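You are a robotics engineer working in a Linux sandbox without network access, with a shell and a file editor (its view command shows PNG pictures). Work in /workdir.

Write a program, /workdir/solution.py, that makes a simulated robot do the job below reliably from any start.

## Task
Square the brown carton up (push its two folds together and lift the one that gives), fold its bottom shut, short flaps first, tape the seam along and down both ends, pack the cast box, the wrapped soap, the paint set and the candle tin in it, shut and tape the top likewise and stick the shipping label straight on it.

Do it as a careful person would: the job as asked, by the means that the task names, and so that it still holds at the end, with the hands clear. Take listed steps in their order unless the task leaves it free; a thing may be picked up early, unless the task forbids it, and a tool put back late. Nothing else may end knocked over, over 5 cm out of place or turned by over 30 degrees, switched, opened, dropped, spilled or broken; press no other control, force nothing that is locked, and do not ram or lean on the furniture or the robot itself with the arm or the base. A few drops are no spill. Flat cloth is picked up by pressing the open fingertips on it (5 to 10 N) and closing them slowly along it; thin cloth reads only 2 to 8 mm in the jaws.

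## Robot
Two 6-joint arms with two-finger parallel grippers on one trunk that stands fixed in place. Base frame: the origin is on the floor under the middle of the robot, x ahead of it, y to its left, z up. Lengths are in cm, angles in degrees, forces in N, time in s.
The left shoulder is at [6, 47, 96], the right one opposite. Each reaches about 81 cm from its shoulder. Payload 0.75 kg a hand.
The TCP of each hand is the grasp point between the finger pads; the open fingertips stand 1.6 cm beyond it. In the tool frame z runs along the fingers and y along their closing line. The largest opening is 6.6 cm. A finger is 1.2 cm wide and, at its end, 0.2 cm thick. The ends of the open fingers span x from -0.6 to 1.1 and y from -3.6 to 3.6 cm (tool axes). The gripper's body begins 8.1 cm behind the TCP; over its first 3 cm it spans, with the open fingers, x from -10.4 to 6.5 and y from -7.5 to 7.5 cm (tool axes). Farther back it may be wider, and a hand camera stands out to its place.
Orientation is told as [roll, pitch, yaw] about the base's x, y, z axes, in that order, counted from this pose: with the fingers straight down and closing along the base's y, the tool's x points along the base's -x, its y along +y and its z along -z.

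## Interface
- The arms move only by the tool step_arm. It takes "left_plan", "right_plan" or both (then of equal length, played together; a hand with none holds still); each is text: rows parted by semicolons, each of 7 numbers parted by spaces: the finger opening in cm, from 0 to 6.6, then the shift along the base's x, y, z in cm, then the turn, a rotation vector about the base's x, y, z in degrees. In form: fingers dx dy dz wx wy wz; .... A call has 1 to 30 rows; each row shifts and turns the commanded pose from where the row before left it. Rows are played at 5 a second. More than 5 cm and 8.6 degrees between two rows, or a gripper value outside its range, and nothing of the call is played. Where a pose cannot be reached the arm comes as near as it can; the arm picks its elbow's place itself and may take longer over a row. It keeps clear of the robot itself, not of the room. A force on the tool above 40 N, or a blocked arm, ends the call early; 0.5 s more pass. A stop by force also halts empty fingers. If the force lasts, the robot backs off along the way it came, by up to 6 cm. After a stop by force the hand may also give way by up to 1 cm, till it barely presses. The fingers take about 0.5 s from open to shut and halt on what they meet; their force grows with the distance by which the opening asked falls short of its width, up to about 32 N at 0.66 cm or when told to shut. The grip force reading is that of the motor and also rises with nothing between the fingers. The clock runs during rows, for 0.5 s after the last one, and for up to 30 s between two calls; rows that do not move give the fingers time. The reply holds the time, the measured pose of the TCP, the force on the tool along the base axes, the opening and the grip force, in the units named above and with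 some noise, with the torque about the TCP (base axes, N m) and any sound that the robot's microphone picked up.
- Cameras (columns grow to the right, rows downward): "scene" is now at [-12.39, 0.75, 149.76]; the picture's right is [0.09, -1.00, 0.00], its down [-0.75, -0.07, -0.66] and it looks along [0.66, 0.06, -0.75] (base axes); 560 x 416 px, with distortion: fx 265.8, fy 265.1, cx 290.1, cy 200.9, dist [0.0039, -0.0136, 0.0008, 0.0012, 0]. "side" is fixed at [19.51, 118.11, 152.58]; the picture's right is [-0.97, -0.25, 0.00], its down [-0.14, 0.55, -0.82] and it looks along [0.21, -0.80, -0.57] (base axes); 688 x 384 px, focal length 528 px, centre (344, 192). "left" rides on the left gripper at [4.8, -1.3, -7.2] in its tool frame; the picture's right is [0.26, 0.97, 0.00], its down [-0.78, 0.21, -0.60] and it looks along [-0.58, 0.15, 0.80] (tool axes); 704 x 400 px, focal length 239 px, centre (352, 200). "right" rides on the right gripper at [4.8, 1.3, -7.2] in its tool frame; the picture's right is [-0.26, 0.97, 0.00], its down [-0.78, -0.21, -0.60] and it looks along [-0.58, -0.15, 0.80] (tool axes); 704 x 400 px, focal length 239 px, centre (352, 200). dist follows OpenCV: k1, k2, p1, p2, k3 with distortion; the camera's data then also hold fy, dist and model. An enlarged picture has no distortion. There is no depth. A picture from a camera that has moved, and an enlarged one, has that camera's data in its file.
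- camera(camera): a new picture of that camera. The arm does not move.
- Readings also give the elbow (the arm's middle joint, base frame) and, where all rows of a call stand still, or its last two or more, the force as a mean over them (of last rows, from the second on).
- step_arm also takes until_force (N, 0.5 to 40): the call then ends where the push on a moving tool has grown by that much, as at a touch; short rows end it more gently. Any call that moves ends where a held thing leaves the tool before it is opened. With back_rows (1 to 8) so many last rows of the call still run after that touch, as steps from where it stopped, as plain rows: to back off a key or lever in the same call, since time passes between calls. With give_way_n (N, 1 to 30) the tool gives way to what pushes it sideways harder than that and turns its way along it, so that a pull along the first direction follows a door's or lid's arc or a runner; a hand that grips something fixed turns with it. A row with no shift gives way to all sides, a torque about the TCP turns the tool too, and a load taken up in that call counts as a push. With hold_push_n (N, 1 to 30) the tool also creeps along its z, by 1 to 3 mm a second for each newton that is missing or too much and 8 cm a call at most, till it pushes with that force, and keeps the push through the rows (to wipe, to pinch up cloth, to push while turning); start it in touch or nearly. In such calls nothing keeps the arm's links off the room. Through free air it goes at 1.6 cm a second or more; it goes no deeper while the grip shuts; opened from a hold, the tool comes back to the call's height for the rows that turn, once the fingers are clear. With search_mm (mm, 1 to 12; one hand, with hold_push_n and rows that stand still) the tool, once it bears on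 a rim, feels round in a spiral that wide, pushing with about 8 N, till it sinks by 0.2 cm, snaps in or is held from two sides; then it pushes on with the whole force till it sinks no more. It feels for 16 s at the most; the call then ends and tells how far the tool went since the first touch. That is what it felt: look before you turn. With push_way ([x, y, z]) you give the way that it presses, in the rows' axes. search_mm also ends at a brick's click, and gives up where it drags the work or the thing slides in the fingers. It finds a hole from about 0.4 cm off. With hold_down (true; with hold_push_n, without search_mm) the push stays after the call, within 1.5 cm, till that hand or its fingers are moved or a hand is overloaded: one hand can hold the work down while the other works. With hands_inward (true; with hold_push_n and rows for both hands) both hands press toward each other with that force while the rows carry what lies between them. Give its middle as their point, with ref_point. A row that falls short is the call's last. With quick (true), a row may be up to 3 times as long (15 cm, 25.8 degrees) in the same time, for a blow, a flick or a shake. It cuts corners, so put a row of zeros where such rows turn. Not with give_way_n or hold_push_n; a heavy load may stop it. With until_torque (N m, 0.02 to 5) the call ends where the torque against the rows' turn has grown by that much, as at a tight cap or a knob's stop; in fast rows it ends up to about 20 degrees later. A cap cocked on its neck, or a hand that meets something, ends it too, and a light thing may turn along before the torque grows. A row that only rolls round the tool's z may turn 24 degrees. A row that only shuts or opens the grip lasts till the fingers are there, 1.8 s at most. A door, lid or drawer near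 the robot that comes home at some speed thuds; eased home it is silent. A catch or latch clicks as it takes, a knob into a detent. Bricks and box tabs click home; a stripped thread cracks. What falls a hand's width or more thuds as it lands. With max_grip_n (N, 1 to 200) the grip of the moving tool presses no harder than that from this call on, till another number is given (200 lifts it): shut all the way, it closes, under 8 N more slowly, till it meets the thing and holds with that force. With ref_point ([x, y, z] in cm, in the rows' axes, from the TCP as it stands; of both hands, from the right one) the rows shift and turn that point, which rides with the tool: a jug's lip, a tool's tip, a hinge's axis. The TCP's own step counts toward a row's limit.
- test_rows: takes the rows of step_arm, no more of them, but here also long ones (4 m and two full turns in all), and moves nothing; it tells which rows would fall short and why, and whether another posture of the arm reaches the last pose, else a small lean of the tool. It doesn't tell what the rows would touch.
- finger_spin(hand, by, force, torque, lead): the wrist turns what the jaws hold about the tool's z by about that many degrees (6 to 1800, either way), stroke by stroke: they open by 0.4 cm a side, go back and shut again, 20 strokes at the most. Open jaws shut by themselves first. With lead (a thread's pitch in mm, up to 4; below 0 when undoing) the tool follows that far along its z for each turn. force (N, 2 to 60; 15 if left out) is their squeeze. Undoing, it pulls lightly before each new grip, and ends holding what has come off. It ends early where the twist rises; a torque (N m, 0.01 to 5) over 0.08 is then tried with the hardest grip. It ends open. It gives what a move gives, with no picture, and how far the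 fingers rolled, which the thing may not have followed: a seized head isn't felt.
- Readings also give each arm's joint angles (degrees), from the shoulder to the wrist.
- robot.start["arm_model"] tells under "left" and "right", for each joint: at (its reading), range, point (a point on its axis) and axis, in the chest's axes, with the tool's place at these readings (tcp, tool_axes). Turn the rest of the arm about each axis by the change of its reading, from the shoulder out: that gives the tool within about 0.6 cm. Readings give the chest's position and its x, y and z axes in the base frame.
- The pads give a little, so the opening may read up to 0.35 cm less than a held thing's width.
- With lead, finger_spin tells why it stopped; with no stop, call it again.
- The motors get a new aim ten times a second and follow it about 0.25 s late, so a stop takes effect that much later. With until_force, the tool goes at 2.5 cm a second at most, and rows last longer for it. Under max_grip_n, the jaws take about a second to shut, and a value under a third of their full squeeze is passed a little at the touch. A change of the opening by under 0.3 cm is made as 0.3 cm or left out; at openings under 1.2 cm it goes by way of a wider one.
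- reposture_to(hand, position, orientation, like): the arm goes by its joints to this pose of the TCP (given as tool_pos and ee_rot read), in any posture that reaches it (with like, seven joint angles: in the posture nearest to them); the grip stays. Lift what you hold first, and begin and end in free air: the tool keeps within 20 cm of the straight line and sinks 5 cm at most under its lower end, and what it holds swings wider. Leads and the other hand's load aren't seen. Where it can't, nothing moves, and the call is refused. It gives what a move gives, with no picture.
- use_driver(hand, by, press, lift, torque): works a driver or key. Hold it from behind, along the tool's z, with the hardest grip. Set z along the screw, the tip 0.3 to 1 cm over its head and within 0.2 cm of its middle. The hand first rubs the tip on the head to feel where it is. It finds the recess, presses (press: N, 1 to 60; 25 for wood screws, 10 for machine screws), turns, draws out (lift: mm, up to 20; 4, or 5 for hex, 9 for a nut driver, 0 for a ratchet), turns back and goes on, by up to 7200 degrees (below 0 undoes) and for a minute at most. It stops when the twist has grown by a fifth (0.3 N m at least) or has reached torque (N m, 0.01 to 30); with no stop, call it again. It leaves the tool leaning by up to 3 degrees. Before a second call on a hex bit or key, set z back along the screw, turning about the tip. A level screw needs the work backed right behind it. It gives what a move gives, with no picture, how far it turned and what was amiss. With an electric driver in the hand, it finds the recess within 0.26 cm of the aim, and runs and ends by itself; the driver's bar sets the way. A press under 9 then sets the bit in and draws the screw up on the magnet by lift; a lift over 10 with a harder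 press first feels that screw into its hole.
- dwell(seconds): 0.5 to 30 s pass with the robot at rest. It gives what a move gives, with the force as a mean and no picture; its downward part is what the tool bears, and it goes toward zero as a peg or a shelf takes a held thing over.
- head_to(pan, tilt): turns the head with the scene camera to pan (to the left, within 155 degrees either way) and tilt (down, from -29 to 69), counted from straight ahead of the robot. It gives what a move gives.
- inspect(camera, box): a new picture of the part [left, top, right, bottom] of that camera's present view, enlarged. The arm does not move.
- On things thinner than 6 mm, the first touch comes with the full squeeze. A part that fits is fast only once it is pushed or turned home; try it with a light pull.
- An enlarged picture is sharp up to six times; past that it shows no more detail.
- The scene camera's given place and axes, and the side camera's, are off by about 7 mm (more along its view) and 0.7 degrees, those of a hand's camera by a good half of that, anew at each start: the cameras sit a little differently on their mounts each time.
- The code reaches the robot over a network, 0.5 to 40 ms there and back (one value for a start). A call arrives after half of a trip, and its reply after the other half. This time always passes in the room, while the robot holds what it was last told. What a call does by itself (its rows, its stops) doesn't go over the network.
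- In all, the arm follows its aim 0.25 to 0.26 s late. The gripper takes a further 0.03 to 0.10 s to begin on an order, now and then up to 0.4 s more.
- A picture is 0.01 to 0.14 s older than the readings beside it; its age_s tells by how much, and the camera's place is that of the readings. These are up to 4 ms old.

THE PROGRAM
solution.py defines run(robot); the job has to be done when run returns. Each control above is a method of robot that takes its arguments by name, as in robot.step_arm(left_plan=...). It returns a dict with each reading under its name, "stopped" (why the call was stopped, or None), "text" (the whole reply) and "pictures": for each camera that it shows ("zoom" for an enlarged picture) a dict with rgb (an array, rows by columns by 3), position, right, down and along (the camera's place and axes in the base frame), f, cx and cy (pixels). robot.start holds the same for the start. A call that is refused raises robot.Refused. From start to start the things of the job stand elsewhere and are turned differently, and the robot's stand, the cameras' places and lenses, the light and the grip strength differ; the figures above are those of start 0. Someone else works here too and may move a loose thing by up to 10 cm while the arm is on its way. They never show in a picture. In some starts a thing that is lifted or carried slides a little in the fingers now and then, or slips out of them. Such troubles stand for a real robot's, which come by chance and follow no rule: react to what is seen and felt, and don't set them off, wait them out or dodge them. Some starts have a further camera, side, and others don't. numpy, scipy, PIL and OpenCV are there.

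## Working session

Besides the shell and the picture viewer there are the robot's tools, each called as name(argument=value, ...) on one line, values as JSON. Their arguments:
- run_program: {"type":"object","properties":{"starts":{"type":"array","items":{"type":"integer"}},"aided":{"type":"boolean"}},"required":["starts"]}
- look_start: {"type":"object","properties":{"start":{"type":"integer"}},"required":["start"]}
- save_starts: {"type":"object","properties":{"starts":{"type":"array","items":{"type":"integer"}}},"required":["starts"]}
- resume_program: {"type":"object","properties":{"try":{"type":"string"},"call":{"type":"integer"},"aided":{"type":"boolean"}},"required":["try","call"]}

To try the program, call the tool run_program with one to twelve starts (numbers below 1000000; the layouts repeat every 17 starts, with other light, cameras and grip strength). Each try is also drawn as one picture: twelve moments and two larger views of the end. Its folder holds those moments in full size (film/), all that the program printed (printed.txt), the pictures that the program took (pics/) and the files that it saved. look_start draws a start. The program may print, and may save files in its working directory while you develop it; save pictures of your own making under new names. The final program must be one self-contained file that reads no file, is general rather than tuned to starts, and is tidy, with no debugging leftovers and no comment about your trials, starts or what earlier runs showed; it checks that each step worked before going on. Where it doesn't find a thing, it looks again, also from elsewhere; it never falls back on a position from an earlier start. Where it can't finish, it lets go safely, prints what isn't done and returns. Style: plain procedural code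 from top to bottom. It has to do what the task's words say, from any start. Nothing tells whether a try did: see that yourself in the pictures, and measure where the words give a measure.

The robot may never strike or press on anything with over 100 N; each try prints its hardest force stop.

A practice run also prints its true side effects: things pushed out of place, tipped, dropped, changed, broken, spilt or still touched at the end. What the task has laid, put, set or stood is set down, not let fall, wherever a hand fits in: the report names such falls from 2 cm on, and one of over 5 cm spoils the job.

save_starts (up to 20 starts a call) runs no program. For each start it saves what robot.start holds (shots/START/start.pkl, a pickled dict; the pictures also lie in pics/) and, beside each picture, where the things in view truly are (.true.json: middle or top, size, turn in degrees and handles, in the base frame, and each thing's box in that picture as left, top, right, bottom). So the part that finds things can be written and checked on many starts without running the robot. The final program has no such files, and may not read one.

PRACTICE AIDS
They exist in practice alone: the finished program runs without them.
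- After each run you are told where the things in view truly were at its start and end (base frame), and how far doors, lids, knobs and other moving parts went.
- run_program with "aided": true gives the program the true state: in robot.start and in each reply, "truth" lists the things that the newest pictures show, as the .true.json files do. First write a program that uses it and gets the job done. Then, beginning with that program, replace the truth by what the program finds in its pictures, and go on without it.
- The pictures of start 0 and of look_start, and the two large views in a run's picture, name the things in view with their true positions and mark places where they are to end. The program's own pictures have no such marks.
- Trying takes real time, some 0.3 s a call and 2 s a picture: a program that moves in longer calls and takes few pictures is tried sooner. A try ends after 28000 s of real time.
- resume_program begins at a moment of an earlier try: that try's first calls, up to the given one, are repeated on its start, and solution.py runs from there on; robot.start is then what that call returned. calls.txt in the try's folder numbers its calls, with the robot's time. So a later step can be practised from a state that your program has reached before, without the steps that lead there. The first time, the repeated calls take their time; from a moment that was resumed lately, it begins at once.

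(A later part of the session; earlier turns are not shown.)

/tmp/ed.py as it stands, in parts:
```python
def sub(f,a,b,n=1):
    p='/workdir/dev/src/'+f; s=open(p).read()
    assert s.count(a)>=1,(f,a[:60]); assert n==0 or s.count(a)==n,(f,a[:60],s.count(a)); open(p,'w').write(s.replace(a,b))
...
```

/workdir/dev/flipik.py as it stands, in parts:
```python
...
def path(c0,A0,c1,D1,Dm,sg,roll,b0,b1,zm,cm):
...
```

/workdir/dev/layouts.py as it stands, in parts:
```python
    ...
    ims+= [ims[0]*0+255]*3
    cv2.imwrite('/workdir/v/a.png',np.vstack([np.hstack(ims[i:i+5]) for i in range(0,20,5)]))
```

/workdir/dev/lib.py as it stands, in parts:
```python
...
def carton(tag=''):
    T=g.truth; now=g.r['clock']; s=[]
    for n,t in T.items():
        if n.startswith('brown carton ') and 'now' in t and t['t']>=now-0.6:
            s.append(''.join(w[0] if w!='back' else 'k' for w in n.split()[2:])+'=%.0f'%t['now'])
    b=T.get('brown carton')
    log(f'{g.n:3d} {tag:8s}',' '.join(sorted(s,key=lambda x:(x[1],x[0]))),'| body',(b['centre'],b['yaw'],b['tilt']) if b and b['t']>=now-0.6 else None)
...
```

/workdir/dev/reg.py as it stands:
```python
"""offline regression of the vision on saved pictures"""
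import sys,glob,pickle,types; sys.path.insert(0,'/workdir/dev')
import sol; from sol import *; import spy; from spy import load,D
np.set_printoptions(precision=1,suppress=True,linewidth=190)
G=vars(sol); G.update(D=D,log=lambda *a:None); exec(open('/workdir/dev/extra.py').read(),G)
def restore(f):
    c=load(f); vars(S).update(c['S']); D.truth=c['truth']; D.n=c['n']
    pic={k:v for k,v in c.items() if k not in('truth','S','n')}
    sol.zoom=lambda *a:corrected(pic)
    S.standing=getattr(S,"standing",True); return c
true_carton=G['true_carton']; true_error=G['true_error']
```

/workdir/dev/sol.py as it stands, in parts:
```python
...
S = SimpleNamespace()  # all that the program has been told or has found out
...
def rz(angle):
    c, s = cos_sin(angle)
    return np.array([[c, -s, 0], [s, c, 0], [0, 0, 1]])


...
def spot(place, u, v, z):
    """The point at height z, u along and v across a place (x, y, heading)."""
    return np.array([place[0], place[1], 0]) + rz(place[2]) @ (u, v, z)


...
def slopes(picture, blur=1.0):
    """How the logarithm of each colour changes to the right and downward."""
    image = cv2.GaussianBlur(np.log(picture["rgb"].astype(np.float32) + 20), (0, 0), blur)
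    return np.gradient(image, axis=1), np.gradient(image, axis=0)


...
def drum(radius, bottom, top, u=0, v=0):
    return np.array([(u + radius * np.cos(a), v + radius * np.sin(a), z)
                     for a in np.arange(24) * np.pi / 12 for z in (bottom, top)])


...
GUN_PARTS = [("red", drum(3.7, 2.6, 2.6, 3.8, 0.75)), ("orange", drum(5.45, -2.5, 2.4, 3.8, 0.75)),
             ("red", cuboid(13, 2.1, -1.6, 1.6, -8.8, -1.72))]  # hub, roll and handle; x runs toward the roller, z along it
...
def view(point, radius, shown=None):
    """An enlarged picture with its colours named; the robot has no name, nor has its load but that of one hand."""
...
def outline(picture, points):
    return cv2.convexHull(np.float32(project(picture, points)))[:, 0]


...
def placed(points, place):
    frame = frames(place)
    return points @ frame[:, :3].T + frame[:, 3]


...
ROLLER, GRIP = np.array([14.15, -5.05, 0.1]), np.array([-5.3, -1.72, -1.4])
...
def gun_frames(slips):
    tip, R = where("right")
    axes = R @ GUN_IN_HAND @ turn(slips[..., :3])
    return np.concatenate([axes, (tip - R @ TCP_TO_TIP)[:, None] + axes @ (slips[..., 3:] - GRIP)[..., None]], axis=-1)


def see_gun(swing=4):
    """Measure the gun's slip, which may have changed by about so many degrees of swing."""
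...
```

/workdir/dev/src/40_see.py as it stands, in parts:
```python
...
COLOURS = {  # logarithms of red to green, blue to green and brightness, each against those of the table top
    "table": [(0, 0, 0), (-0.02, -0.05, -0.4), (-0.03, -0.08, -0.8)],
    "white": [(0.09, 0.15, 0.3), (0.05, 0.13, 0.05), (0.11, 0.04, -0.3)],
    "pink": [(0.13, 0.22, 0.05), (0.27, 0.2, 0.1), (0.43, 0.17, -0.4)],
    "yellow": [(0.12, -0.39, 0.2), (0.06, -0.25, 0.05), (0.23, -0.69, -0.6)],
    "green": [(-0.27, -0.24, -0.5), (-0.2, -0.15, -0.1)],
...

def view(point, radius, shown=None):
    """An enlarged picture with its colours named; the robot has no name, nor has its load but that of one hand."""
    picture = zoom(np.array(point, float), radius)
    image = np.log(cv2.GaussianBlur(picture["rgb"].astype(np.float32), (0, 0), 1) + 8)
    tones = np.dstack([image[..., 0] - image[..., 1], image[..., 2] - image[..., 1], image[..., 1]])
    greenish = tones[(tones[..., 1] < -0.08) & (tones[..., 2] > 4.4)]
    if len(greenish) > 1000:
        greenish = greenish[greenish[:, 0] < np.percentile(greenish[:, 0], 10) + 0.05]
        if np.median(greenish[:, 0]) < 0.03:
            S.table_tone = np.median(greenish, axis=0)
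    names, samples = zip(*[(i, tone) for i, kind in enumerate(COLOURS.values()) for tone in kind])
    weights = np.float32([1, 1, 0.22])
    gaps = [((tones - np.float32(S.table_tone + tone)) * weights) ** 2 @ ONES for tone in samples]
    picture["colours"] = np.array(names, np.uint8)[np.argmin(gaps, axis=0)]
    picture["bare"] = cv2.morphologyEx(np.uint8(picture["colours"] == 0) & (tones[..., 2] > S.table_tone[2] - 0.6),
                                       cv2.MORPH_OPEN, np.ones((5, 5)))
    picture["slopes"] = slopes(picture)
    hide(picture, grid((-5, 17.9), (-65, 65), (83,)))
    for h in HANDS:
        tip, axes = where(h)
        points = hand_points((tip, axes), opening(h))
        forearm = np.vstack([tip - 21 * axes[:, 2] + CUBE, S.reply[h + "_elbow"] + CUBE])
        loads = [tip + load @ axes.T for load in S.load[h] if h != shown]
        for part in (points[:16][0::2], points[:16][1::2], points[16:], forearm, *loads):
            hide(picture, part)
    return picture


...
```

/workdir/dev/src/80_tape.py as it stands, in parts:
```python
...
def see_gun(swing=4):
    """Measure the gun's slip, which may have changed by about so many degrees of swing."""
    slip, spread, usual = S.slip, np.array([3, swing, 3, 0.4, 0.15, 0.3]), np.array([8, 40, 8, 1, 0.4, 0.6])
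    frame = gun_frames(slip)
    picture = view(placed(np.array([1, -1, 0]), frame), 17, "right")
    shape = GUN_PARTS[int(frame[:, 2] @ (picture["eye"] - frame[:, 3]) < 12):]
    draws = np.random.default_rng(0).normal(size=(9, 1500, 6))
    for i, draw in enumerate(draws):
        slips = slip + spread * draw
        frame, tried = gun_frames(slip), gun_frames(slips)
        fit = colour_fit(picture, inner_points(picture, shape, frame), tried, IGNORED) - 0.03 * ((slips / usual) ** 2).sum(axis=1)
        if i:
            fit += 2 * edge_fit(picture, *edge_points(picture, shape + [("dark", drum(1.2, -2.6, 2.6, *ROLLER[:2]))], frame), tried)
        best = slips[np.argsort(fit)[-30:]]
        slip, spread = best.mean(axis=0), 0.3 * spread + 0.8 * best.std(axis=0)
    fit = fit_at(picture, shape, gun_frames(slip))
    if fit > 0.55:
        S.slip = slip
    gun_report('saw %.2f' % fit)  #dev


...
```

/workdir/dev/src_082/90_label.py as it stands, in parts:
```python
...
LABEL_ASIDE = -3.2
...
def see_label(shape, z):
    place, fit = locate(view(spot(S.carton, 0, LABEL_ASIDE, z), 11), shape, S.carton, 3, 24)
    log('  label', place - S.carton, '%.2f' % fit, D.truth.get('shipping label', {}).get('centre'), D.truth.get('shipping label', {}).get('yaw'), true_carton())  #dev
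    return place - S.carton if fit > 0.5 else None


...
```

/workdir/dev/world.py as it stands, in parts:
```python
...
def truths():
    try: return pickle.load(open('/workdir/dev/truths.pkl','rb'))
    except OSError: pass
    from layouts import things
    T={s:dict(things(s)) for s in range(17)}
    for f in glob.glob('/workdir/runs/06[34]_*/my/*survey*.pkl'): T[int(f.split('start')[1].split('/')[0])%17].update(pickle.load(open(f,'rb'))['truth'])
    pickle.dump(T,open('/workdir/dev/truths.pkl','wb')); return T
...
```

run_program(starts=[204,206,207,209,213,214,218,220], aided=true)

```text
start 204: the program ran to its end; ended at 145 s after 68 calls; force stops 0; side effects: none; picture: runs/084_start204/film.png
truly, at the start (base frame, cm): brown carton middle [42.9, 10.0, 74.2], turned -78.0 degrees; cast box middle [39.6, 32.8, 75.5], turned -108.0 degrees; brown carton inside top [38.8, 9.1, 81.8], turned -78.0 degrees; wrapped soap middle [47.6, 32.6, 75.3], turned -90.0 degrees; paint set middle [39.3, -26.5, 75.6], turned -86.0 degrees; candle tin middle [38.5, 43.7, 75.8], turned -109.0 degrees; shipping label middle [62.8, 43.6, 81.5], turned -102.0 degrees; brown carton back bottom flap middle [37.5, -6.5, 75.1], turned to 0.0 degrees (shut 90.0, open 0.0); brown carton front bottom flap middle [34.4, 8.2, 74.2], turned to 0.0 degrees (shut 90.0, open 0.0); brown carton left bottom flap middle [34.1, 11.7, 74.8], turned to 0.0 degrees (shut 90.0, open 0.0); brown carton back wall middle [45.9, -4.7, 75.1], turned to 178.0 degrees (shut 90.0, open 0.0); brown carton left wall middle [42.2, 13.4, 74.8], turned to 2.0 degrees (shut 90.0, open 0.0); brown carton back top flap middle [54.4, -3.0, 75.1], turned to 0.0 degrees (shut 90.0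, open 0.0); brown carton front top flap middle [51.3, 11.7, 74.2], turned to 0.0 degrees (shut 90.0, open 0.0); brown carton left top flap middle [50.3, 15.1, 74.8], turned to 0.0 degrees (shut 90.0, open 0.0); label feeder middle [65.3, 43.1, 77.7], turned -102.0 degrees
truly, at the end (base frame, cm): brown carton middle [39.6, -0.1, 86.4], turned -90.0 degrees; cast box middle [39.6, 32.8, 75.5], turned -108.0 degrees; brown carton inside top [47.3, -0.1, 90.6], turned -90.0 degrees; wrapped soap middle [47.6, 32.6, 75.3], turned -90.0 degrees; paint set middle [39.3, -26.5, 75.6], turned -86.0 degrees; candle tin middle [38.5, 43.7, 75.8], turned -109.0 degrees; shipping label middle [62.8, 43.6, 81.5], turned -102.0 degrees; candle jar middle [51.0, -75.5, 77.0], turned -90.0 degrees
truly, parts that move: brown carton back bottom flap turns from 90 (shut) to 0 (open) degrees: 0 at the start, 0 to 0 on the way, 0 at the end; brown carton front bottom flap turns from 90 (shut) to 0 (open) degrees: 0 at the start, 0 to 0.7 on the way, 0.7 at the end; brown carton left bottom flap turns from 90 (shut) to 0 (open) degrees: 0 at the start, -0.5 to 1.8 on the way, 0.8 at the end; brown carton back wall turns from 90 (shut) to 0 (open) degrees: 178 at the start, 45 to 178 on the way, 89.1 at the end; brown carton left wall turns from 90 (shut) to 0 (open) degrees: 2 at the start, 2 to 135 on the way, 90.9 at the end; brown carton back top flap turns from 90 (shut) to 0 (open) degrees: 0 at the start, -0.9 to 0 on the way, -0.8 at the end; brown carton front top flap turns from 90 (shut) to 0 (open) degrees: 0 at the start, 0 to 0.4 on the way, 0.4 at the end; brown carton left top flap turns from 90 (shut) to 0 (open) degrees: 0 at the start, 0 to 0 on the way, -0 at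 the end

start 206: the program ran to its end; ended at 630 s after 327 calls; force stops 1, the hardest at 40 N; side effects: none; picture: runs/084_start206/film.png
truly, at the start (base frame, cm): brown carton middle [36.4, 4.0, 74.2], turned -102.0 degrees; cast box middle [34.3, 25.6, 75.5], turned 50.0 degrees; brown carton inside top [32.3, 4.8, 81.8], turned -102.0 degrees; wrapped soap middle [29.3, 37.9, 75.3], turned -9.0 degrees; paint set middle [22.9, -32.3, 75.6], turned -76.0 degrees; candle tin middle [47.3, 42.6, 75.8], turned 169.0 degrees; shipping label middle [51.3, 21.5, 81.5], turned -95.0 degrees; brown carton back bottom flap middle [24.8, -8.9, 75.1], turned to 0.0 degrees (shut 90.0, open 0.0); brown carton back wall middle [33.2, -10.7, 75.1], turned to 178.0 degrees (shut 90.0, open 0.0); brown carton right bottom flap middle [24.4, -12.4, 74.4], turned to -0.0 degrees (shut 90.0, open 0.0); brown carton front bottom flap middle [28.0, 5.8, 74.2], turned to 0.0 degrees (shut 90.0, open 0.0); brown carton right wall middle [32.5, -14.1, 74.4], turned to 2.0 degrees (shut 90.0, open 0.0); brown carton left bottom flap middle [29.1, 9.1, 74.8], turned to 0.0 degrees (shut 90.0, open 0.0); brown carton left wall middle [37.2, 7.4, 74.8], turned to 2.0 degrees (shut 90.0, open 0.0); brown carton back top flap middle [41.7, -12.5, 75.1], turned to 0.0 degrees (shut 90.0, open 0.0); brown carton right top flap middle [40.5, -15.9, 74.4], turned to -0.0 degrees (shut 90.0, open 0.0)
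truly, at the end (base frame, cm): brown carton middle [55.3, -25.9, 86.4], turned 13.0 degrees; cast box middle [34.3, 25.6, 75.5], turned 50.0 degrees; brown carton inside top [53.6, -18.4, 90.6], turned 13.0 degrees; wrapped soap middle [29.3, 37.9, 75.3], turned -9.0 degrees; paint set middle [22.9, -32.3, 75.6], turned -76.0 degrees; candle tin middle [47.3, 42.6, 75.8], turned 169.0 degrees; shipping label middle [51.3, 21.5, 81.5], turned -95.0 degrees; red tape gun middle [33.0, -60.0, 76.7], turned 141.0 degrees; candle jar middle [36.0, -85.5, 77.0], turned -90.0 degrees; brown carton left wall middle [42.4, -20.9, 86.4], turned to 92.4 degrees (shut 90.0, open 0.0); brown carton left bottom flap middle [46.1, -19.9, 90.4], turned to 96.5 degrees (shut 90.0, open 0.0)
truly, parts that move: brown carton back bottom flap turns from 90 (shut) to 0 (open) degrees: 0 at the start, -0.9 to 90.6 on the way, 90.3 at the end; brown carton back wall turns from 90 (shut) to 0 (open) degrees: 178 at the start, 45 to 178 on the way, 87.6 at the end; brown carton right bottom flap turns from 90 (shut) to 0 (open) degrees: -0 at the start, -1.6 to 168.6 on the way, 97.6 at the end; brown carton front bottom flap turns from 90 (shut) to 0 (open) degrees: 0 at the start, -1.1 to 91 on the way, 90.5 at the end; brown carton right wall turns from 90 (shut) to 0 (open) degrees: 2 at the start, 2 to 135 on the way, 92.4 at the end; brown carton left bottom flap turns from 90 (shut) to 0 (open) degrees: 0 at the start, -1.6 to 166.9 on the way, 96.5 at the end; brown carton left wall turns from 90 (shut) to 0 (open) degrees: 2 at the start, 2 to 135 on the way, 92.4 at the end; brown carton back top flap turns from 90 (shut) to 0 (open) degrees: 0 at the start, -1.2 to 1 on the way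, 0.6 at the end

start 207: the program ran to its end; ended at 668 s after 278 calls; force stops 0; side effects: none; picture: runs/084_start207/film.png
truly, at the start (base frame, cm): brown carton middle [39.5, -15.3, 74.2], turned -64.0 degrees; cast box middle [30.8, 26.5, 75.5], turned 46.0 degrees; brown carton inside top [35.7, -17.2, 81.8], turned -64.0 degrees; wrapped soap middle [28.6, 10.8, 75.3], turned -73.0 degrees; paint set middle [23.4, -33.4, 75.6], turned -103.0 degrees; candle tin middle [41.3, 27.5, 75.8], turned -148.0 degrees; shipping label middle [40.7, 11.0, 81.5], turned -126.0 degrees; brown carton back bottom flap middle [38.2, -32.6, 75.1], turned to 0.0 degrees (shut 90.0, open 0.0); brown carton back wall middle [46.0, -28.8, 75.1], turned to 178.0 degrees (shut 90.0, open 0.0); brown carton front bottom flap middle [31.7, -19.1, 74.2], turned to 0.0 degrees (shut 90.0, open 0.0); brown carton left bottom flap middle [30.5, -15.7, 74.8], turned to 0.0 degrees (shut 90.0, open 0.0); brown carton left wall middle [37.9, -12.2, 74.8], turned to 2.0 degrees (shut 90.0, open 0.0); brown carton back top flap middle [53.7, -25.1, 75.1], turned to 0.0 degrees (shut 90.0, open 0.0); brown carton front top flap middle [47.2, -11.6, 74.2], turned to 0.0 degrees (shut 90.0, open 0.0); brown carton left top flap middle [45.4, -8.6, 74.8], turned to 0.0 degrees (shut 90.0, open 0.0); label feeder middle [42.8, 9.5, 77.7], turned -126.0 degrees
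truly, at the end (base frame, cm): brown carton middle [35.3, -17.0, 86.4], turned -22.0 degrees; cast box middle [30.8, 26.5, 75.5], turned 46.0 degrees; brown carton inside top [38.2, -10.0, 90.6], turned -22.0 degrees; wrapped soap middle [28.6, 10.8, 75.3], turned -73.0 degrees; paint set middle [23.4, -33.4, 75.6], turned -103.0 degrees; candle tin middle [41.3, 27.5, 75.8], turned -148.0 degrees; shipping label middle [40.7, 11.0, 81.5], turned -126.0 degrees; red tape gun middle [44.6, -56.7, 76.9], turned 34.0 degrees
truly, parts that move: brown carton back bottom flap turns from 90 (shut) to 0 (open) degrees: 0 at the start, 0 to 90.7 on the way, 90.7 at the end; brown carton back wall turns from 90 (shut) to 0 (open) degrees: 178 at the start, 45 to 178 on the way, 91 at the end; brown carton front bottom flap turns from 90 (shut) to 0 (open) degrees: 0 at the start, 0 to 90.9 on the way, 90.6 at the end; brown carton left bottom flap turns from 90 (shut) to 0 (open) degrees: 0 at the start, -1.7 to 170.6 on the way, 98.8 at the end; brown carton left wall turns from 90 (shut) to 0 (open) degrees: 2 at the start, 2 to 135 on the way, 89 at the end; brown carton back top flap turns from 90 (shut) to 0 (open) degrees: 0 at the start, -0.2 to 1.3 on the way, 0.1 at the end; brown carton front top flap turns from 90 (shut) to 0 (open) degrees: 0 at the start, -0.2 to 1.2 on the way, 0.9 at the end; brown carton left top flap turns from 90 (shut) to 0 (open) degrees: 0 at the start, 0 to 0 on the way, 0 at the end

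start 209: the program ran to its end; ended at 346 s after 154 calls; force stops 0; side effects: none; picture: runs/084_start209/film.png
truly, at the start (base frame, cm): cast box middle [25.5, 17.5, 75.5], turned -88.0 degrees; brown carton inside top [31.3, -2.5, 81.8], turned -90.0 degrees; wrapped soap middle [36.0, 25.9, 75.3], turned 129.0 degrees; paint set middle [24.5, -37.0, 75.6], turned -88.0 degrees; candle tin middle [30.4, 36.7, 75.8], turned 179.0 degrees; shipping label middle [47.5, 23.0, 81.5], turned -90.0 degrees; label feeder middle [50.1, 23.0, 77.7], turned -90.0 degrees; brown carton left bottom flap middle [27.3, 1.0, 74.8], turned to 0.0 degrees (shut 90.0, open 0.0); brown carton front bottom flap middle [26.9, -2.5, 74.2], turned to 0.0 degrees (shut 90.0, open 0.0); brown carton left wall middle [35.5, 1.0, 74.8], turned to 2.0 degrees (shut 90.0, open 0.0); brown carton back bottom flap middle [26.9, -17.5, 75.1], turned to 0.0 degrees (shut 90.0, open 0.0); brown carton back wall middle [35.5, -17.5, 75.1], turned to 178.0 degrees (shut 90.0, open 0.0); brown carton left top flap middle [43.7, 1.0, 74.8], turned to 0.0 degrees (shut 90.0, open 0.0); brown carton front top flap middle [44.1, -2.5, 74.2], turned to 0.0 degrees (shut 90.0, open 0.0); brown carton back top flap middle [44.1, -17.5, 75.1], turned to 0.0 degrees (shut 90.0, open 0.0)
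truly, at the end (base frame, cm): brown carton middle [31.8, -11.3, 86.4], turned -20.0 degrees; cast box middle [25.5, 17.5, 75.5], turned -88.0 degrees; brown carton inside top [34.3, -4.1, 90.6], turned -20.0 degrees; wrapped soap middle [36.0, 25.9, 75.3], turned 129.0 degrees; paint set middle [24.5, -37.0, 75.6], turned -88.0 degrees; candle tin middle [30.4, 36.7, 75.8], turned 179.0 degrees; shipping label middle [47.5, 23.0, 81.5], turned -90.0 degrees; red tape gun middle [43.4, -45.5, 76.9], turned 32.0 degrees
truly, parts that move: brown carton left bottom flap turns from 90 (shut) to 0 (open) degrees: 0 at the start, -1 to 169.4 on the way, 99.7 at the end; brown carton front bottom flap turns from 90 (shut) to 0 (open) degrees: 0 at the start, 0 to 91.1 on the way, 91 at the end; brown carton left wall turns from 90 (shut) to 0 (open) degrees: 2 at the start, 2 to 135 on the way, 90.1 at the end; brown carton back bottom flap turns from 90 (shut) to 0 (open) degrees: 0 at the start, 0 to 90.9 on the way, 90.8 at the end; brown carton back wall turns from 90 (shut) to 0 (open) degrees: 178 at the start, 45 to 178 on the way, 89.9 at the end; brown carton left top flap turns from 90 (shut) to 0 (open) degrees: 0 at the start, 0 to 0 on the way, -0 at the end; brown carton front top flap turns from 90 (shut) to 0 (open) degrees: 0 at the start, 0 to 1.3 on the way, 0.3 at the end; brown carton back top flap turns from 90 (shut) to 0 (open) degrees: 0 at the start, -0.2 to 1 on the way, 0.7 at the end

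start 213: the program ran to its end; ended at 458 s after 203 calls; force stops 0; side effects: none; picture: runs/084_start213/film.png
truly, at the start (base frame, cm): brown carton middle [32.2, -0.5, 74.2], turned -78.0 degrees; cast box middle [23.1, 18.2, 75.5], turned -88.0 degrees; brown carton inside top [28.1, -1.4, 81.8], turned -78.0 degrees; wrapped soap middle [42.0, 16.7, 75.3], turned 92.0 degrees; paint set middle [23.8, -37.0, 75.6], turned -84.0 degrees; candle tin middle [28.8, 30.3, 75.8], turned 69.0 degrees; shipping label middle [53.0, 25.3, 81.5], turned -118.0 degrees; brown carton back wall middle [35.5, -15.1, 75.1], turned to 178.0 degrees (shut 90.0, open 0.0); brown carton back bottom flap middle [27.1, -17.0, 75.1], turned to 0.0 degrees (shut 90.0, open 0.0); brown carton back top flap middle [43.9, -13.3, 75.1], turned to 0.0 degrees (shut 90.0, open 0.0); brown carton left wall middle [31.5, 2.9, 74.8], turned to 2.0 degrees (shut 90.0, open 0.0); brown carton front bottom flap middle [23.8, -2.4, 74.2], turned to 0.0 degrees (shut 90.0, open 0.0); brown carton front top flap middle [40.7, 1.4, 74.2], turned to 0.0 degrees (shut 90.0, open 0.0); brown carton left bottom flap middle [23.4, 1.1, 74.8], turned to 0.0 degrees (shut 90.0, open 0.0); brown carton left top flap middle [39.5, 4.7, 74.8], turned to 0.0 degrees (shut 90.0, open 0.0); label feeder middle [55.3, 24.1, 77.7], turned -118.0 degrees
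truly, at the end (base frame, cm): brown carton middle [31.0, -12.6, 86.4], turned -22.0 degrees; cast box middle [23.1, 18.2, 75.5], turned -88.0 degrees; brown carton inside top [33.8, -5.4, 90.6], turned -22.0 degrees; wrapped soap middle [42.0, 16.9, 75.3], turned 92.0 degrees; paint set middle [23.8, -37.0, 75.6], turned -84.0 degrees; candle tin middle [28.8, 30.3, 75.8], turned 69.0 degrees; shipping label middle [53.0, 25.3, 81.5], turned -118.0 degrees; red tape gun middle [44.9, -47.6, 76.9], turned 36.0 degrees
truly, parts that move: brown carton back wall turns from 90 (shut) to 0 (open) degrees: 178 at the start, 45 to 178 on the way, 90.9 at the end; brown carton back bottom flap turns from 90 (shut) to 0 (open) degrees: 0 at the start, -0.9 to 90.8 on the way, 90.8 at the end; brown carton back top flap turns from 90 (shut) to 0 (open) degrees: 0 at the start, 0 to 1.9 on the way, 1 at the end; brown carton left wall turns from 90 (shut) to 0 (open) degrees: 2 at the start, 2 to 135 on the way, 89.1 at the end; brown carton front bottom flap turns from 90 (shut) to 0 (open) degrees: 0 at the start, -0.4 to 91 on the way, 90.7 at the end; brown carton front top flap turns from 90 (shut) to 0 (open) degrees: 0 at the start, -0.5 to 1.3 on the way, 0.2 at the end; brown carton left bottom flap turns from 90 (shut) to 0 (open) degrees: 0 at the start, -1.6 to 169.5 on the way, 99.1 at the end; brown carton left top flap turns from 90 (shut) to 0 (open) degrees: 0 at the start, 0 to 0 on the way, -0 at the end

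start 214: the program ran to its end; ended at 463 s after 181 calls; force stops 2, the hardest at 40 N; side effects: none; picture: runs/084_start214/film.png
truly, at the start (base frame, cm): cast box middle [30.4, 16.9, 75.5], turned -149.0 degrees; brown carton inside top [25.1, -18.1, 81.8], turned -68.0 degrees; wrapped soap middle [34.8, 6.1, 75.3], turned 45.0 degrees; paint set middle [22.0, -46.4, 75.6], turned -85.0 degrees; candle tin middle [38.5, 31.1, 75.8], turned 73.0 degrees; shipping label middle [49.3, 10.4, 81.5], turned -72.0 degrees; brown carton right top flap middle [43.6, -30.5, 74.4], turned to -0.0 degrees (shut 90.0, open 0.0); brown carton right wall middle [36.0, -33.7, 74.4], turned to 2.0 degrees (shut 90.0, open 0.0); brown carton back top flap middle [42.7, -27.1, 75.1], turned to 0.0 degrees (shut 90.0, open 0.0); brown carton back wall middle [34.7, -30.4, 75.1], turned to 178.0 degrees (shut 90.0, open 0.0); brown carton left top flap middle [35.3, -10.1, 74.8], turned to 0.0 degrees (shut 90.0, open 0.0); label feeder middle [51.8, 11.2, 77.7], turned -72.0 degrees; red tape gun middle [45.9, -56.7, 76.9], turned 14.0 degrees; brown carton right bottom flap middle [28.4, -36.7, 74.4], turned to -0.0 degrees (shut 90.0, open 0.0); brown carton back bottom flap middle [26.7, -33.6, 75.1], turned to 0.0 degrees (shut 90.0, open 0.0); brown carton front top flap middle [37.0, -13.2, 74.2], turned to 0.0 degrees (shut 90.0, open 0.0)
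truly, at the end (base frame, cm): brown carton middle [38.2, -8.5, 74.8], turned -82.0 degrees; cast box middle [30.4, 16.9, 75.5], turned -149.0 degrees; brown carton inside top [34.5, -9.0, 82.7], turned -82.0 degrees; wrapped soap middle [34.8, 6.8, 75.3], turned 44.0 degrees; paint set middle [22.0, -46.4, 75.6], turned -85.0 degrees; candle tin middle [38.5, 31.1, 75.8], turned 73.0 degrees; shipping label middle [49.3, 10.4, 81.5], turned -72.0 degrees; brown carton back bottom flap middle [31.4, -16.6, 88.7], turned to 1.6 degrees (shut 90.0, open 0.0); brown carton back wall middle [40.0, -15.3, 88.4], turned to 118.0 degrees (shut 90.0, open 0.0); brown carton left bottom flap middle [29.4, -2.1, 82.1], turned to 1.3 degrees (shut 90.0, open 0.0); brown carton back top flap middle [48.5, -14.1, 87.9], turned to 0.2 degrees (shut 90.0, open 0.0); brown carton right bottom flap middle [32.6, -24.2, 81.9], turned to -0.5 degrees (shut 90.0, open 0.0); brown carton left wall middle [37.5, -0.9, 81.7], turned to 62.0 degrees (shut 90.0, open 0.0); brown carton right wall middle [40.7, -23.0, 81.5], turned to 62.0 degrees (shut 90.0, open 0.0); brown carton right top flap middle [48.9, -21.8, 81.1], turned to 0.1 degrees (shut 90.0, open 0.0); brown carton left top flap middle [45.7, 0.3, 81.2], turned to 0.5 degrees (shut 90.0, open 0.0)
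truly, parts that move: brown carton right top flap turns from 90 (shut) to 0 (open) degrees: -0 at the start, -0 to 0.2 on the way, 0.1 at the end; brown carton right wall turns from 90 (shut) to 0 (open) degrees: 2 at the start, 2 to 135 on the way, 62 at the end; brown carton back top flap turns from 90 (shut) to 0 (open) degrees: 0 at the start, 0 to 0.4 on the way, 0.2 at the end; brown carton back wall turns from 90 (shut) to 0 (open) degrees: 178 at the start, 45 to 178 on the way, 118 at the end; brown carton left top flap turns from 90 (shut) to 0 (open) degrees: 0 at the start, -0.5 to 0.5 on the way, 0.5 at the end; brown carton right bottom flap turns from 90 (shut) to 0 (open) degrees: -0 at the start, -2.1 to 5.9 on the way, -0.5 at the end; brown carton back bottom flap turns from 90 (shut) to 0 (open) degrees: 0 at the start, -5.6 to 6 on the way, 1.6 at the end; brown carton front top flap turns from 90 (shut) to 0 (open) degrees: 0 at the start, 0 to 0.8 on the way, 0.7 at the end

start 218: the program ran to its end; ended at 337 s after 149 calls; force stops 0; side effects: none; picture: runs/084_start218/film.png
truly, at the start (base frame, cm): brown carton middle [31.1, 1.4, 74.2], turned -89.0 degrees; cast box middle [39.6, 28.5, 75.5], turned 8.0 degrees; brown carton inside top [26.9, 1.4, 81.8], turned -89.0 degrees; wrapped soap middle [36.6, 18.1, 75.3], turned -6.0 degrees; paint set middle [22.7, -34.1, 75.6], turned -77.0 degrees; candle tin middle [26.5, 24.0, 75.8], turned -77.0 degrees; shipping label middle [52.4, 29.4, 81.5], turned -103.0 degrees; brown carton back wall middle [31.2, -13.6, 75.1], turned to 178.0 degrees (shut 90.0, open 0.0); brown carton back bottom flap middle [22.6, -13.7, 75.1], turned to 0.0 degrees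 (shut 90.0, open 0.0); brown carton front bottom flap middle [22.4, 1.3, 74.2], turned to 0.0 degrees (shut 90.0, open 0.0); brown carton right wall middle [31.3, -17.1, 74.4], turned to 2.0 degrees (shut 90.0, open 0.0); brown carton left wall middle [31.0, 4.9, 74.8], turned to 2.0 degrees (shut 90.0, open 0.0); brown carton right bottom flap middle [23.0, -17.2, 74.4], turned to -0.0 degrees (shut 90.0, open 0.0); brown carton left bottom flap middle [22.8, 4.8, 74.8], turned to 0.0 degrees (shut 90.0, open 0.0); brown carton back top flap middle [39.9, -13.5, 75.1], turned to 0.0 degrees (shut 90.0, open 0.0); brown carton front top flap middle [39.7, 1.5, 74.2], turned to 0.0 degrees (shut 90.0, open 0.0)
truly, at the end (base frame, cm): brown carton middle [31.5, -10.8, 86.4], turned -21.0 degrees; cast box middle [39.6, 28.5, 75.5], turned 8.0 degrees; brown carton inside top [34.3, -3.7, 90.6], turned -21.0 degrees; wrapped soap middle [36.6, 18.1, 75.3], turned -6.0 degrees; paint set middle [22.7, -34.1, 75.6], turned -77.0 degrees; candle tin middle [26.5, 24.0, 75.8], turned -77.0 degrees; shipping label middle [52.4, 29.4, 81.5], turned -103.0 degrees; red tape gun middle [44.6, -43.0, 76.9], turned 31.0 degrees; candle jar middle [36.0, -85.5, 77.0], turned -90.0 degrees
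truly, parts that move: brown carton back wall turns from 90 (shut) to 0 (open) degrees: 178 at the start, 45 to 178 on the way, 90.7 at the end; brown carton back bottom flap turns from 90 (shut) to 0 (open) degrees: 0 at the start, -5.9 to 90.8 on the way, 90.8 at the end; brown carton front bottom flap turns from 90 (shut) to 0 (open) degrees: 0 at the start, -3.3 to 91.1 on the way, 90.9 at the end; brown carton right wall turns from 90 (shut) to 0 (open) degrees: 2 at the start, 2 to 135 on the way, 89.3 at the end; brown carton left wall turns from 90 (shut) to 0 (open) degrees: 2 at the start, 2 to 135 on the way, 89.3 at the end; brown carton right bottom flap turns from 90 (shut) to 0 (open) degrees: -0 at the start, -2.3 to 166.6 on the way, 99.3 at the end; brown carton left bottom flap turns from 90 (shut) to 0 (open) degrees: 0 at the start, -2.1 to 167.5 on the way, 101.7 at the end; brown carton back top flap turns from 90 (shut) to 0 (open) degrees: 0 at the start, -0.8 to 1.2 on the way, 0.3 at the end

start 220: the program ran to its end; ended at 762 s after 322 calls; force stops 1, the hardest at 40 N; side effects: none; picture: runs/084_start220/film.png
truly, at the start (base frame, cm): brown carton middle [35.8, 2.5, 74.2], turned -64.0 degrees; cast box middle [29.8, 22.7, 75.5], turned 0.0 degrees; brown carton inside top [32.1, 0.6, 81.8], turned -64.0 degrees; wrapped soap middle [40.3, 26.5, 75.3], turned -84.0 degrees; paint set middle [26.2, -32.1, 75.6], turned -53.0 degrees; candle tin middle [39.8, 48.3, 75.8], turned -37.0 degrees; shipping label middle [51.2, 25.9, 81.5], turned -107.0 degrees; brown carton left wall middle [34.3, 5.6, 74.8], turned to 2.0 degrees (shut 90.0, open 0.0); brown carton back wall middle [42.5, -11.0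, 75.1], turned to 178.0 degrees (shut 90.0, open 0.0); brown carton front bottom flap middle [28.1, -1.4, 74.2], turned to 0.0 degrees (shut 90.0, open 0.0); brown carton left bottom flap middle [26.9, 1.9, 74.8], turned to 0.0 degrees (shut 90.0, open 0.0); brown carton back bottom flap middle [34.8, -14.8, 75.1], turned to 0.0 degrees (shut 90.0, open 0.0); brown carton front top flap middle [43.6, 6.3, 74.2], turned to 0.0 degrees (shut 90.0, open 0.0); brown carton left top flap middle [41.7, 9.3, 74.8], turned to 0.0 degrees (shut 90.0, open 0.0); brown carton back top flap middle [50.2, -7.1, 75.1], turned to 0.0 degrees (shut 90.0, open 0.0); label feeder middle [53.7, 25.1, 77.7], turned -107.0 degrees
truly, at the end (base frame, cm): brown carton middle [29.3, -11.3, 86.4], turned -19.0 degrees; cast box middle [29.8, 22.7, 75.5], turned 0.0 degrees; brown carton inside top [31.8, -4.1, 90.6], turned -19.0 degrees; wrapped soap middle [40.5, 26.5, 75.3], turned -80.0 degrees; paint set middle [26.2, -32.1, 75.6], turned -53.0 degrees; candle tin middle [39.8, 48.3, 75.8], turned -37.0 degrees; shipping label middle [51.2, 25.9, 81.5], turned -107.0 degrees; candle jar middle [36.0, -80.5, 77.0], turned -90.0 degrees; candle jar middle [45.5, -80.5, 77.0], turned -90.0 degrees; red tape gun middle [49.4, -35.9, 76.9], turned 28.0 degrees
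truly, parts that move: brown carton left wall turns from 90 (shut) to 0 (open) degrees: 2 at the start, 2 to 135 on the way, 90.1 at the end; brown carton back wall turns from 90 (shut) to 0 (open) degrees: 178 at the start, 45 to 178 on the way, 89.9 at the end; brown carton front bottom flap turns from 90 (shut) to 0 (open) degrees: 0 at the start, 0 to 90.9 on the way, 90.4 at the end; brown carton left bottom flap turns from 90 (shut) to 0 (open) degrees: 0 at the start, -1.7 to 168.5 on the way, 98.9 at the end; brown carton back bottom flap turns from 90 (shut) to 0 (open) degrees: 0 at the start, 0 to 90.9 on the way, 90.8 at the end; brown carton front top flap turns from 90 (shut) to 0 (open) degrees: 0 at the start, -0.6 to 1.6 on the way, 0.4 at the end; brown carton left top flap turns from 90 (shut) to 0 (open) degrees: 0 at the start, 0 to 0 on the way, 0 at the end; brown carton back top flap turns from 90 (shut) to 0 (open) degrees: 0 at the start, -0.1 to 1.8 on the way, 1 at the end
```

```bash
cd /workdir
for s in 204 206 207 209 213 214 218 220; do echo "$s: $(grep -E 'FAILED|== END' runs/084_start$s/log.txt | cut -c1-150) passes $(grep -c ' tape \[' runs/084_start$s/log.txt) $(grep -E '== [2345]' runs/084_start$s/log.txt | sed -E 's/.*t=([0-9]+).*wall=.*/\1/' | tr '\n' ' ')"; done; ./lgs 084_start209 4 4 | grep -E "true \(|SNAG|tape" | sed -E 's/ +/ /g; s/ true / /' | grep -v "^ \?[0-9]* !" | cut -c1-150
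```

```text
204:  68 FAILED Trouble('the left hand finds no free way')  | (39.6,-0.1,86.4) -90 90  passes 0 36 112 145 
206: 327 FAILED Trouble('the flaps do not fold shut') lbf=96 lw=92 | (55.3,-25.9,86.4) 13 90  passes 2 35 135 163 
207: 278 == END t=668 wall=1663  | (35.3,-17.0,86.4) -22 90 passes 3 35 196 232 
209: 154 == END t=346 wall=769  | (31.8,-11.3,86.4) -20 90 passes 1 35 112 140 
213: 203 == END t=458 wall=1066  | (31.0,-12.6,86.4) -22 90 passes 2 35 115 143 
214: 181 FAILED Trouble('the left hand finds no free way') lw=62 rw=62 | (38.2,-8.5,74.8) -82 3  passes 0 36 251 329 
218: 149 == END t=337 wall=709  | (31.5,-10.8,86.4) -21 90 passes 1 35 116 145 
220: 322 == END t=762 wall=1802  | (29.3,-11.3,86.4) -19 90 passes 3 36 218 246 
102 again tape gun [ 43.22 -44.13 32.06] err [0.32 0.27 0.06] 0.93
108 saw0.79 (-32.5,29.2,-4.9) -est (0.4,0.1,0.2) dR (-8,-7,0) slip (-6,-7,0) (0.4,-0.2,0.7)
112 saw0.51 (-14.6,0.6,1.0) -est (0.4,0.3,0.1) dR (-9,-6,-0) slip (-6,-7,0) (0.4,-0.2,0.7)
114 pre (-14.2,-0.7,-5.3) -est (0.2,0.0,0.0) dR (-5,-6,1) T0.01 C (-0.3,-0.2,-0.6) 
115 (-10,-2.6,-8) (-12.6,-0.1,-3.8) -est (-1.0,0.4,-0.3) dR (-8,-7,4) T0.63 C (-0.3,-0.2,-0.6) 
118 saw0.56 (-15.8,-0.5,2.0) -est (0.5,0.2,-0.0) dR (-7,-7,3) slip (-8,-7,2) (0.5,0.0,0.7)
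120 pre (-14.0,-0.6,-5.1) -est (0.6,0.3,0.1) dR (-8,-7,2) T0.07 C (-0.3,-0.2,-0.6) 
121 (-9.1,-2.6,-8) (-12.6,0.3,-3.8) -est (-0.4,0.5,-0.2) dR (-11,-7,5) T1.30 C (-0.3,-0.2,-0.6) r
122 (-11,2.8,0) (-11.1,-0.9,2.1) -est (0.1,0.4,-0.1) dR (-8,-7,3) T-0.02 C (-0.3,-0.2,-0.6) r
123 saw0.52 (-11.1,-0.9,2.1) -est (0.1,0.4,-0.1) dR (-8,-7,3) slip (-8,-7,2) (0.5,0.0,0.7)
124 (-4,-0.4,8) (-4.2,-0.6,1.0) -est (0.6,0.7,-0.1) dR (-8,-8,2) T0.02 C (-0.3,-0.2,-0.6) rr
128 saw0.57 (-4.2,-0.5,1.0) -est (-0.0,0.1,-0.3) dR (-8,-8,2) slip (-8,-9,1) (0.3,0.1,0.7)
129 (3.5,-0.4,10) (2.5,-0.9,1.1) -est (-0.1,0.3,-0.3) dR (-9,-8,3) T0.10 C (-0.3,-0.1,-0.3) rr
130 saw0.48 (2.5,-0.9,1.1) -est (-0.1,0.3,-0.3) dR (-9,-8,3) slip (-8,-9,1) (0.3,0.1,0.7)
131 (10.6,-0.4,10) (9.9,-0.9,1.1) -est (-0.1,0.3,-0.3) dR (-9,-9,3) T-0.08 C (-0.3,-0.1,-0.3) rr
135 (13.9,1.5,75) (14.4,-0.4,0.4) -est (0.6,0.5,-1.4) dR (-5,-10,-2) T-0.50 C (-0.3,-0.1,-0.3) 
136 saw0.48 (14.4,-0.4,0.4) -est (0.6,0.5,-1.4) dR (-5,-10,-2) slip (-8,-9,1) (0.3,0.1,0.7)
137 near (14.2,0.1,-2.8) -est (0.8,0.5,-1.6) dR (-4,-10,-2) T-0.40 C (-0.3,-0.1,-0.3) 
138 (10.6,-3.6,71) (12.6,0.7,-5.8) -est (1.2,1.3,-2.1) dR (-2,-13,-3) T-0.76 C (-0.1,-0.2,-0.3) r
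139 (16,8,35) (18.4,0.7,6.6) -est (2.2,1.5,-1.2) dR (-2,-14,-3) T-0.23 C (-0.1,-0.2,-0.3) s
147 again tape gun [ 43.72 -45.19 32.01] err [0.32 0.31 0.01] 0.94
151 tape [0.76 0.74 0.73 0.71 0.69 0.68 0.65 0.63 0.6 0.56 0.53] [0.57 0.52 0.43 0.36 0.3 ]
```

```bash
cd /workdir; cat > /tmp/g1.py <<'E'
import sys; sys.path.insert(0,"/workdir/dev")
from reg import *
PAL=np.array([(0,160,0),(255,255,255),(255,150,200),(255,255,0),(0,80,0),(140,90,40),(255,128,0),(255,0,0),(60,60,60)]+[(0,0,255)]*247,np.uint8)
out=[]
for k in sys.argv[1:]:
    f=glob.glob('/workdir/runs/'+k.replace('/','/my/')+'*.png')[0]; c=restore(f); pic=view((0,0,0),1,'right'); see_gun(); F=gun_frames(S.slip)
    a=pic['rgb'].copy()
    for _,corners in GUN_PARTS[1:]+[(0,drum(1.2,-2.6,2.6,*ROLLER[:2]))]: cv2.polylines(a,[np.int32(outline(pic,placed(corners,F)))],True,(0,255,255))
    out.append(np.vstack([a[:,100:460],PAL[pic['colours']][:,100:460]]))
cv2.imwrite('/workdir/v/a.png',np.hstack(out)[:,:,::-1])
E
python3 /tmp/g1.py 084_start209/108 084_start209/112 084_start209/130 084_start209/136
```

```text
(no output)
```

View /workdir/v/a.png

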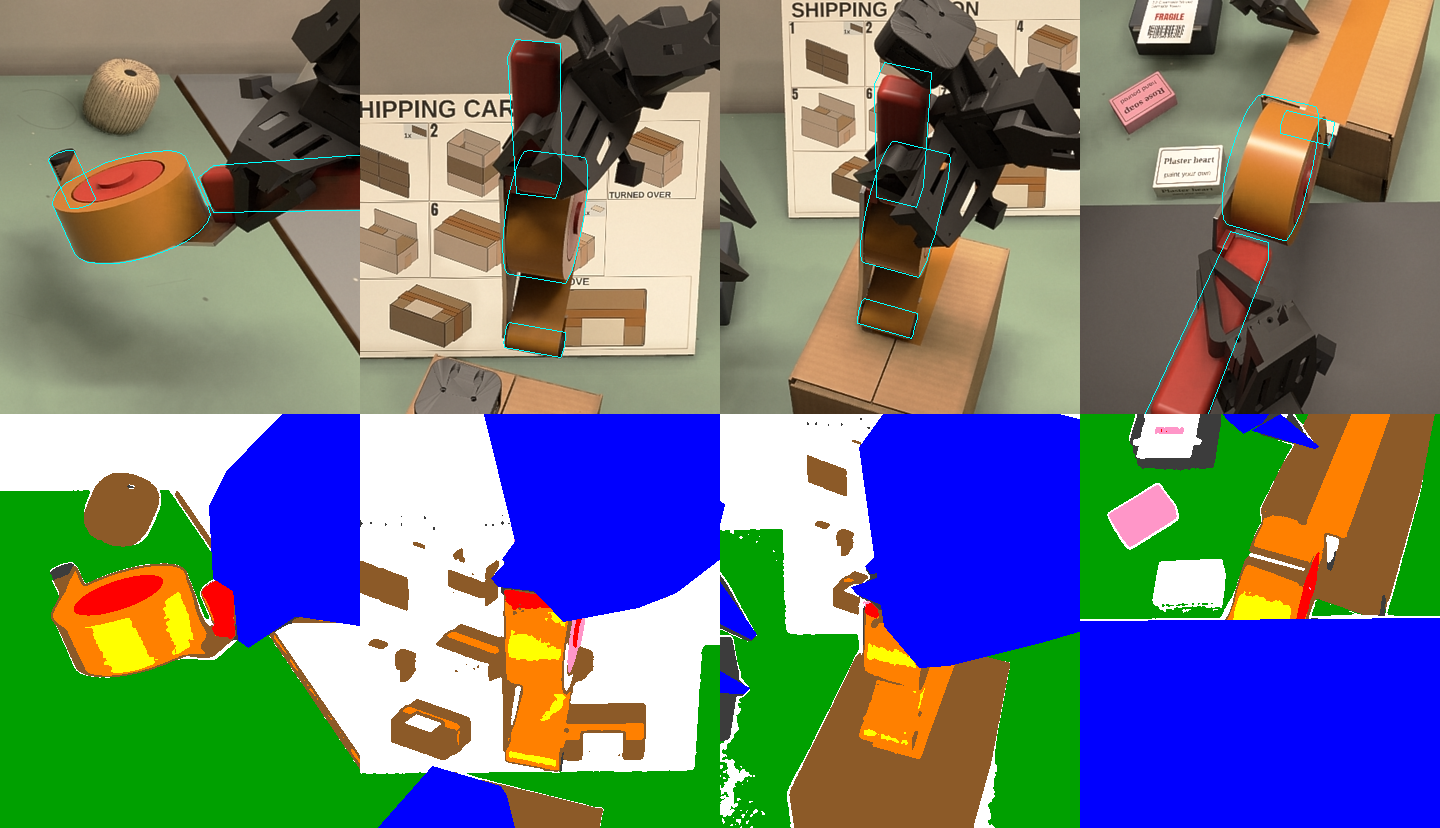

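```bash
cd /workdir; cat > /tmp/e7.py <<'E'
import sys; sys.path.insert(0,'/workdir/dev')
from ed import *
F='40_see.py'
sub(F,'''def view(point, radius, shown=None):
    """An enlarged picture with its colours named; the robot has no name, nor has its load but that of one hand."""''','''def named(point, radius):
    """An enlarged picture with its colours named."""''')
sub(F,'''    picture["slopes"] = slopes(picture)
''','''    picture["slopes"] = slopes(picture)
    return picture


def view(point, radius, shown=None):
    """A picture in which the robot has no colour, nor has what it holds, but for the load of one hand."""
    picture = named(point, radius)
''')
sub('80_tape.py','''    picture = view(placed(np.array([1, -1, 0]), frame), 17, "right")
''','''    picture = named(placed(np.array([1, -1, 0]), frame), 17)
    picture["colours"][cv2.erode(np.uint8(picture["colours"] == list(COLOURS).index("dark")), np.ones((7, 7))) > 0] = 255
''')
sub('80_tape.py','if fit > 0.55:','if fit > 0.45:')
sub('90_label.py','view(spot(S.carton, 0, LABEL_ASIDE, z), 11)','view(spot(S.carton, 0, LABEL_ASIDE, z), 11, "left")')
E
python3 /tmp/e7.py; ./build >/dev/null; cat > /tmp/g2.py <<'E'
import sys,time; sys.path.insert(0,"/workdir/dev")
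from reg import *
R=[]; fa=sol.fit_at
def fit_at(*a,**k):
    global FIT; FIT=fa(*a,**k); return FIT
sol.fit_at=fit_at; t0=time.time()
for f in sorted(glob.glob('/workdir/runs/084*/my/*see_gun*.png'))[int(sys.argv[1])::2]:
    c=restore(f)
    if D.truth['red tape gun']['n']!=D.n: continue
    first=not S.slip.any(); see_gun(18 if first else 4); F=gun_frames(S.slip); cc,Rg=G['true_gun'](F[:,:3]); Rc=rz(S.carton[2])
    e=(cc+Rg@ROLLER-placed(ROLLER,F))@Rc; ec=(cc-F[:,3])@Rc; R.append(np.r_[e,ec,FIT])
    if FIT<0.6 or abs(e-(0.2,0.3,-0.1)).max()>0.9: print(f[22:33],e,ec,'%.2f'%FIT,S.slip)
R=np.array(R); print(len(R),'mean',R.mean(0).round(2).tolist(),'sd',R.std(0).round(2).tolist(),'t %.1f'%((time.time()-t0)/len(R)))
E
python3 /tmp/g2.py 0 > /tmp/o1 & python3 /tmp/g2.py 1 > /tmp/o2; wait; cat /tmp/o1 /tmp/o2 | cut -c1-140
```

```text
t206/my/186 [ -7.3 -10.5  -4.2] [ 2.1 -4.6 -7. ] 0.45 [0. 0. 0. 0. 0. 0.]
t206/my/200 [-6.2  2.4 -6.2] [ 1.4 -1.3 -7.8] 0.42 [0. 0. 0. 0. 0. 0.]
t206/my/212 [-6.   2.9 -6.8] [ 1.2 -1.4 -8.3] 0.40 [0. 0. 0. 0. 0. 0.]
t206/my/222 [-3.2  1.9 -7.7] [-2.3 -1.6 -7.9] 0.25 [0. 0. 0. 0. 0. 0.]
t206/my/228 [ -3.7   1.1 -10. ] [-7.6 -0.1 -5.9] 0.49 [14.   0.4  0.4 -0.3 -0.   0.2]
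t207/my/134 [ 0.  -0.4  0. ] [-0.2 -0.2  0. ] 0.58 [ 0.2 -0.1  1.3  1.  -0.1 -0.1]
t207/my/186 [ 0.1 -0.4  0.1] [-0.1 -0.2  0.1] 0.58 [-0.4 -0.9  1.4  0.9  0.  -0.1]
t207/my/246 [-0.1 -0.2  0. ] [-0.2 -0.2  0. ] 0.58 [ 0.5 -1.1  1.   0.7 -0.  -0.1]
t209/my/112 [1.  0.4 0.1] [0.6 0.2 0. ] 0.59 [-6.5 -6.2  1.4  0.5  0.   0.7]
t218/my/113 [1.  0.2 0.3] [ 0.7 -0.   0.2] 0.57 [-6.  -3.7  1.3  0.4  0.1  0.4]
t220/my/279 [-1.2 -0.1 -0.3] [-0.9 -0.1 -0.3] 0.68 [-2.  -2.5  2.5  0.7 -0.   0.2]
t220/my/297 [-1.1 -0.1 -0.3] [-0.8 -0.2 -0.3] 0.66 [ -9.9 -11.8   1.4   0.7   0.    0.3]
43 mean [-0.65, -0.09, -0.72, -0.27, -0.21, -0.79, 0.67] sd [1.83, 1.74, 2.37, 1.34, 0.8, 2.42, 0.12] t 0.9
t206/my/131 [ 0.4 -0.2 -0.2] [ 0.2  0.2 -0.3] 0.55 [-8.5 -4.7  4.5  0.7  0.   0.4]
t206/my/182 [ 6.5 -1.9 -8.3] [-3.7 -0.8 -6.5] 0.39 [0. 0. 0. 0. 0. 0.]
t206/my/193 [-7.   1.1 -6. ] [ 1.6 -1.6 -7.5] 0.38 [0. 0. 0. 0. 0. 0.]
t206/my/206 [-6.2  2.5 -6.5] [ 1.4 -1.3 -8. ] 0.39 [0. 0. 0. 0. 0. 0.]
t206/my/219 [-4.3 -3.  -7.5] [ 2.   0.5 -8.3] 0.48 [-1.4 22.1 -1.  -0.4 -0.   0.3]
t206/my/224 [-5.9 -1.6 -6.9] [-4.5 -0.3 -6.9] 0.30 [0. 0. 0. 0. 0. 0.]
t207/my/139 [0.  0.1 0.1] [-0.2 -0.1  0.1] 0.48 [ 1.6  0.3  2.1  1.1 -0.1 -0.3]
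t207/my/146 [-0.8 -0.6 -0.6] [-0.6 -0.2 -0.6] 0.79 [-1.5 -3.2 -0.5  0.6 -0.1 -0.3]
t207/my/203 [ 0.  -0.1  0. ] [-0.2 -0.2 -0. ] 0.48 [-0.9  1.8  2.3  1.5 -0.1 -0. ]
t207/my/208 [-1.  -0.4 -0.8] [-0.7 -0.5 -0.8] 0.77 [-0.4 -2.1  0.5  0.7 -0.1  0.1]
t207/my/256 [-0.8 -0.5 -0.4] [-0.4 -0.3 -0.4] 0.79 [-0.1 -4.1 -0.6  0.5  0.  -0.1]
t213/my/113 [0.2 0.2 0.2] [-0.1 -0.   0.1] 0.58 [-8.6 -2.9  2.7  0.4  0.   0.2]
t218/my/118 [ 1.3 -0.3  0.3] [ 0.9 -0.1  0.1] 0.48 [-8.8 -4.5  4.7  0.5  0.1  0.4]
t220/my/140 [-1.2  0.1  0.1] [-1.  -0.1 -0.1] 0.76 [-5.8 -3.2  1.5  0.3 -0.   0.1]
t220/my/227 [-0.8  0.   0.2] [-0.8 -0.1  0.2] 0.66 [ -0.8 -12.6  -1.5   0.8  -0.    0.1]
t220/my/273 [-1.2 -0.2 -0.2] [-0.9 -0.2 -0.1] 0.73 [-2.  -2.3  2.   0.6  0.   0.3]
t220/my/295 [-1.2 -0.3 -0.4] [-0.9 -0.3 -0.3] 0.68 [-2.7 -2.6  5.   0.8 -0.1  0.3]
43 mean [-0.55, -0.18, -0.77, -0.28, -0.16, -0.85, 0.66] sd [2.06, 0.74, 2.31, 1.08, 0.35, 2.42, 0.14] t 0.8
```

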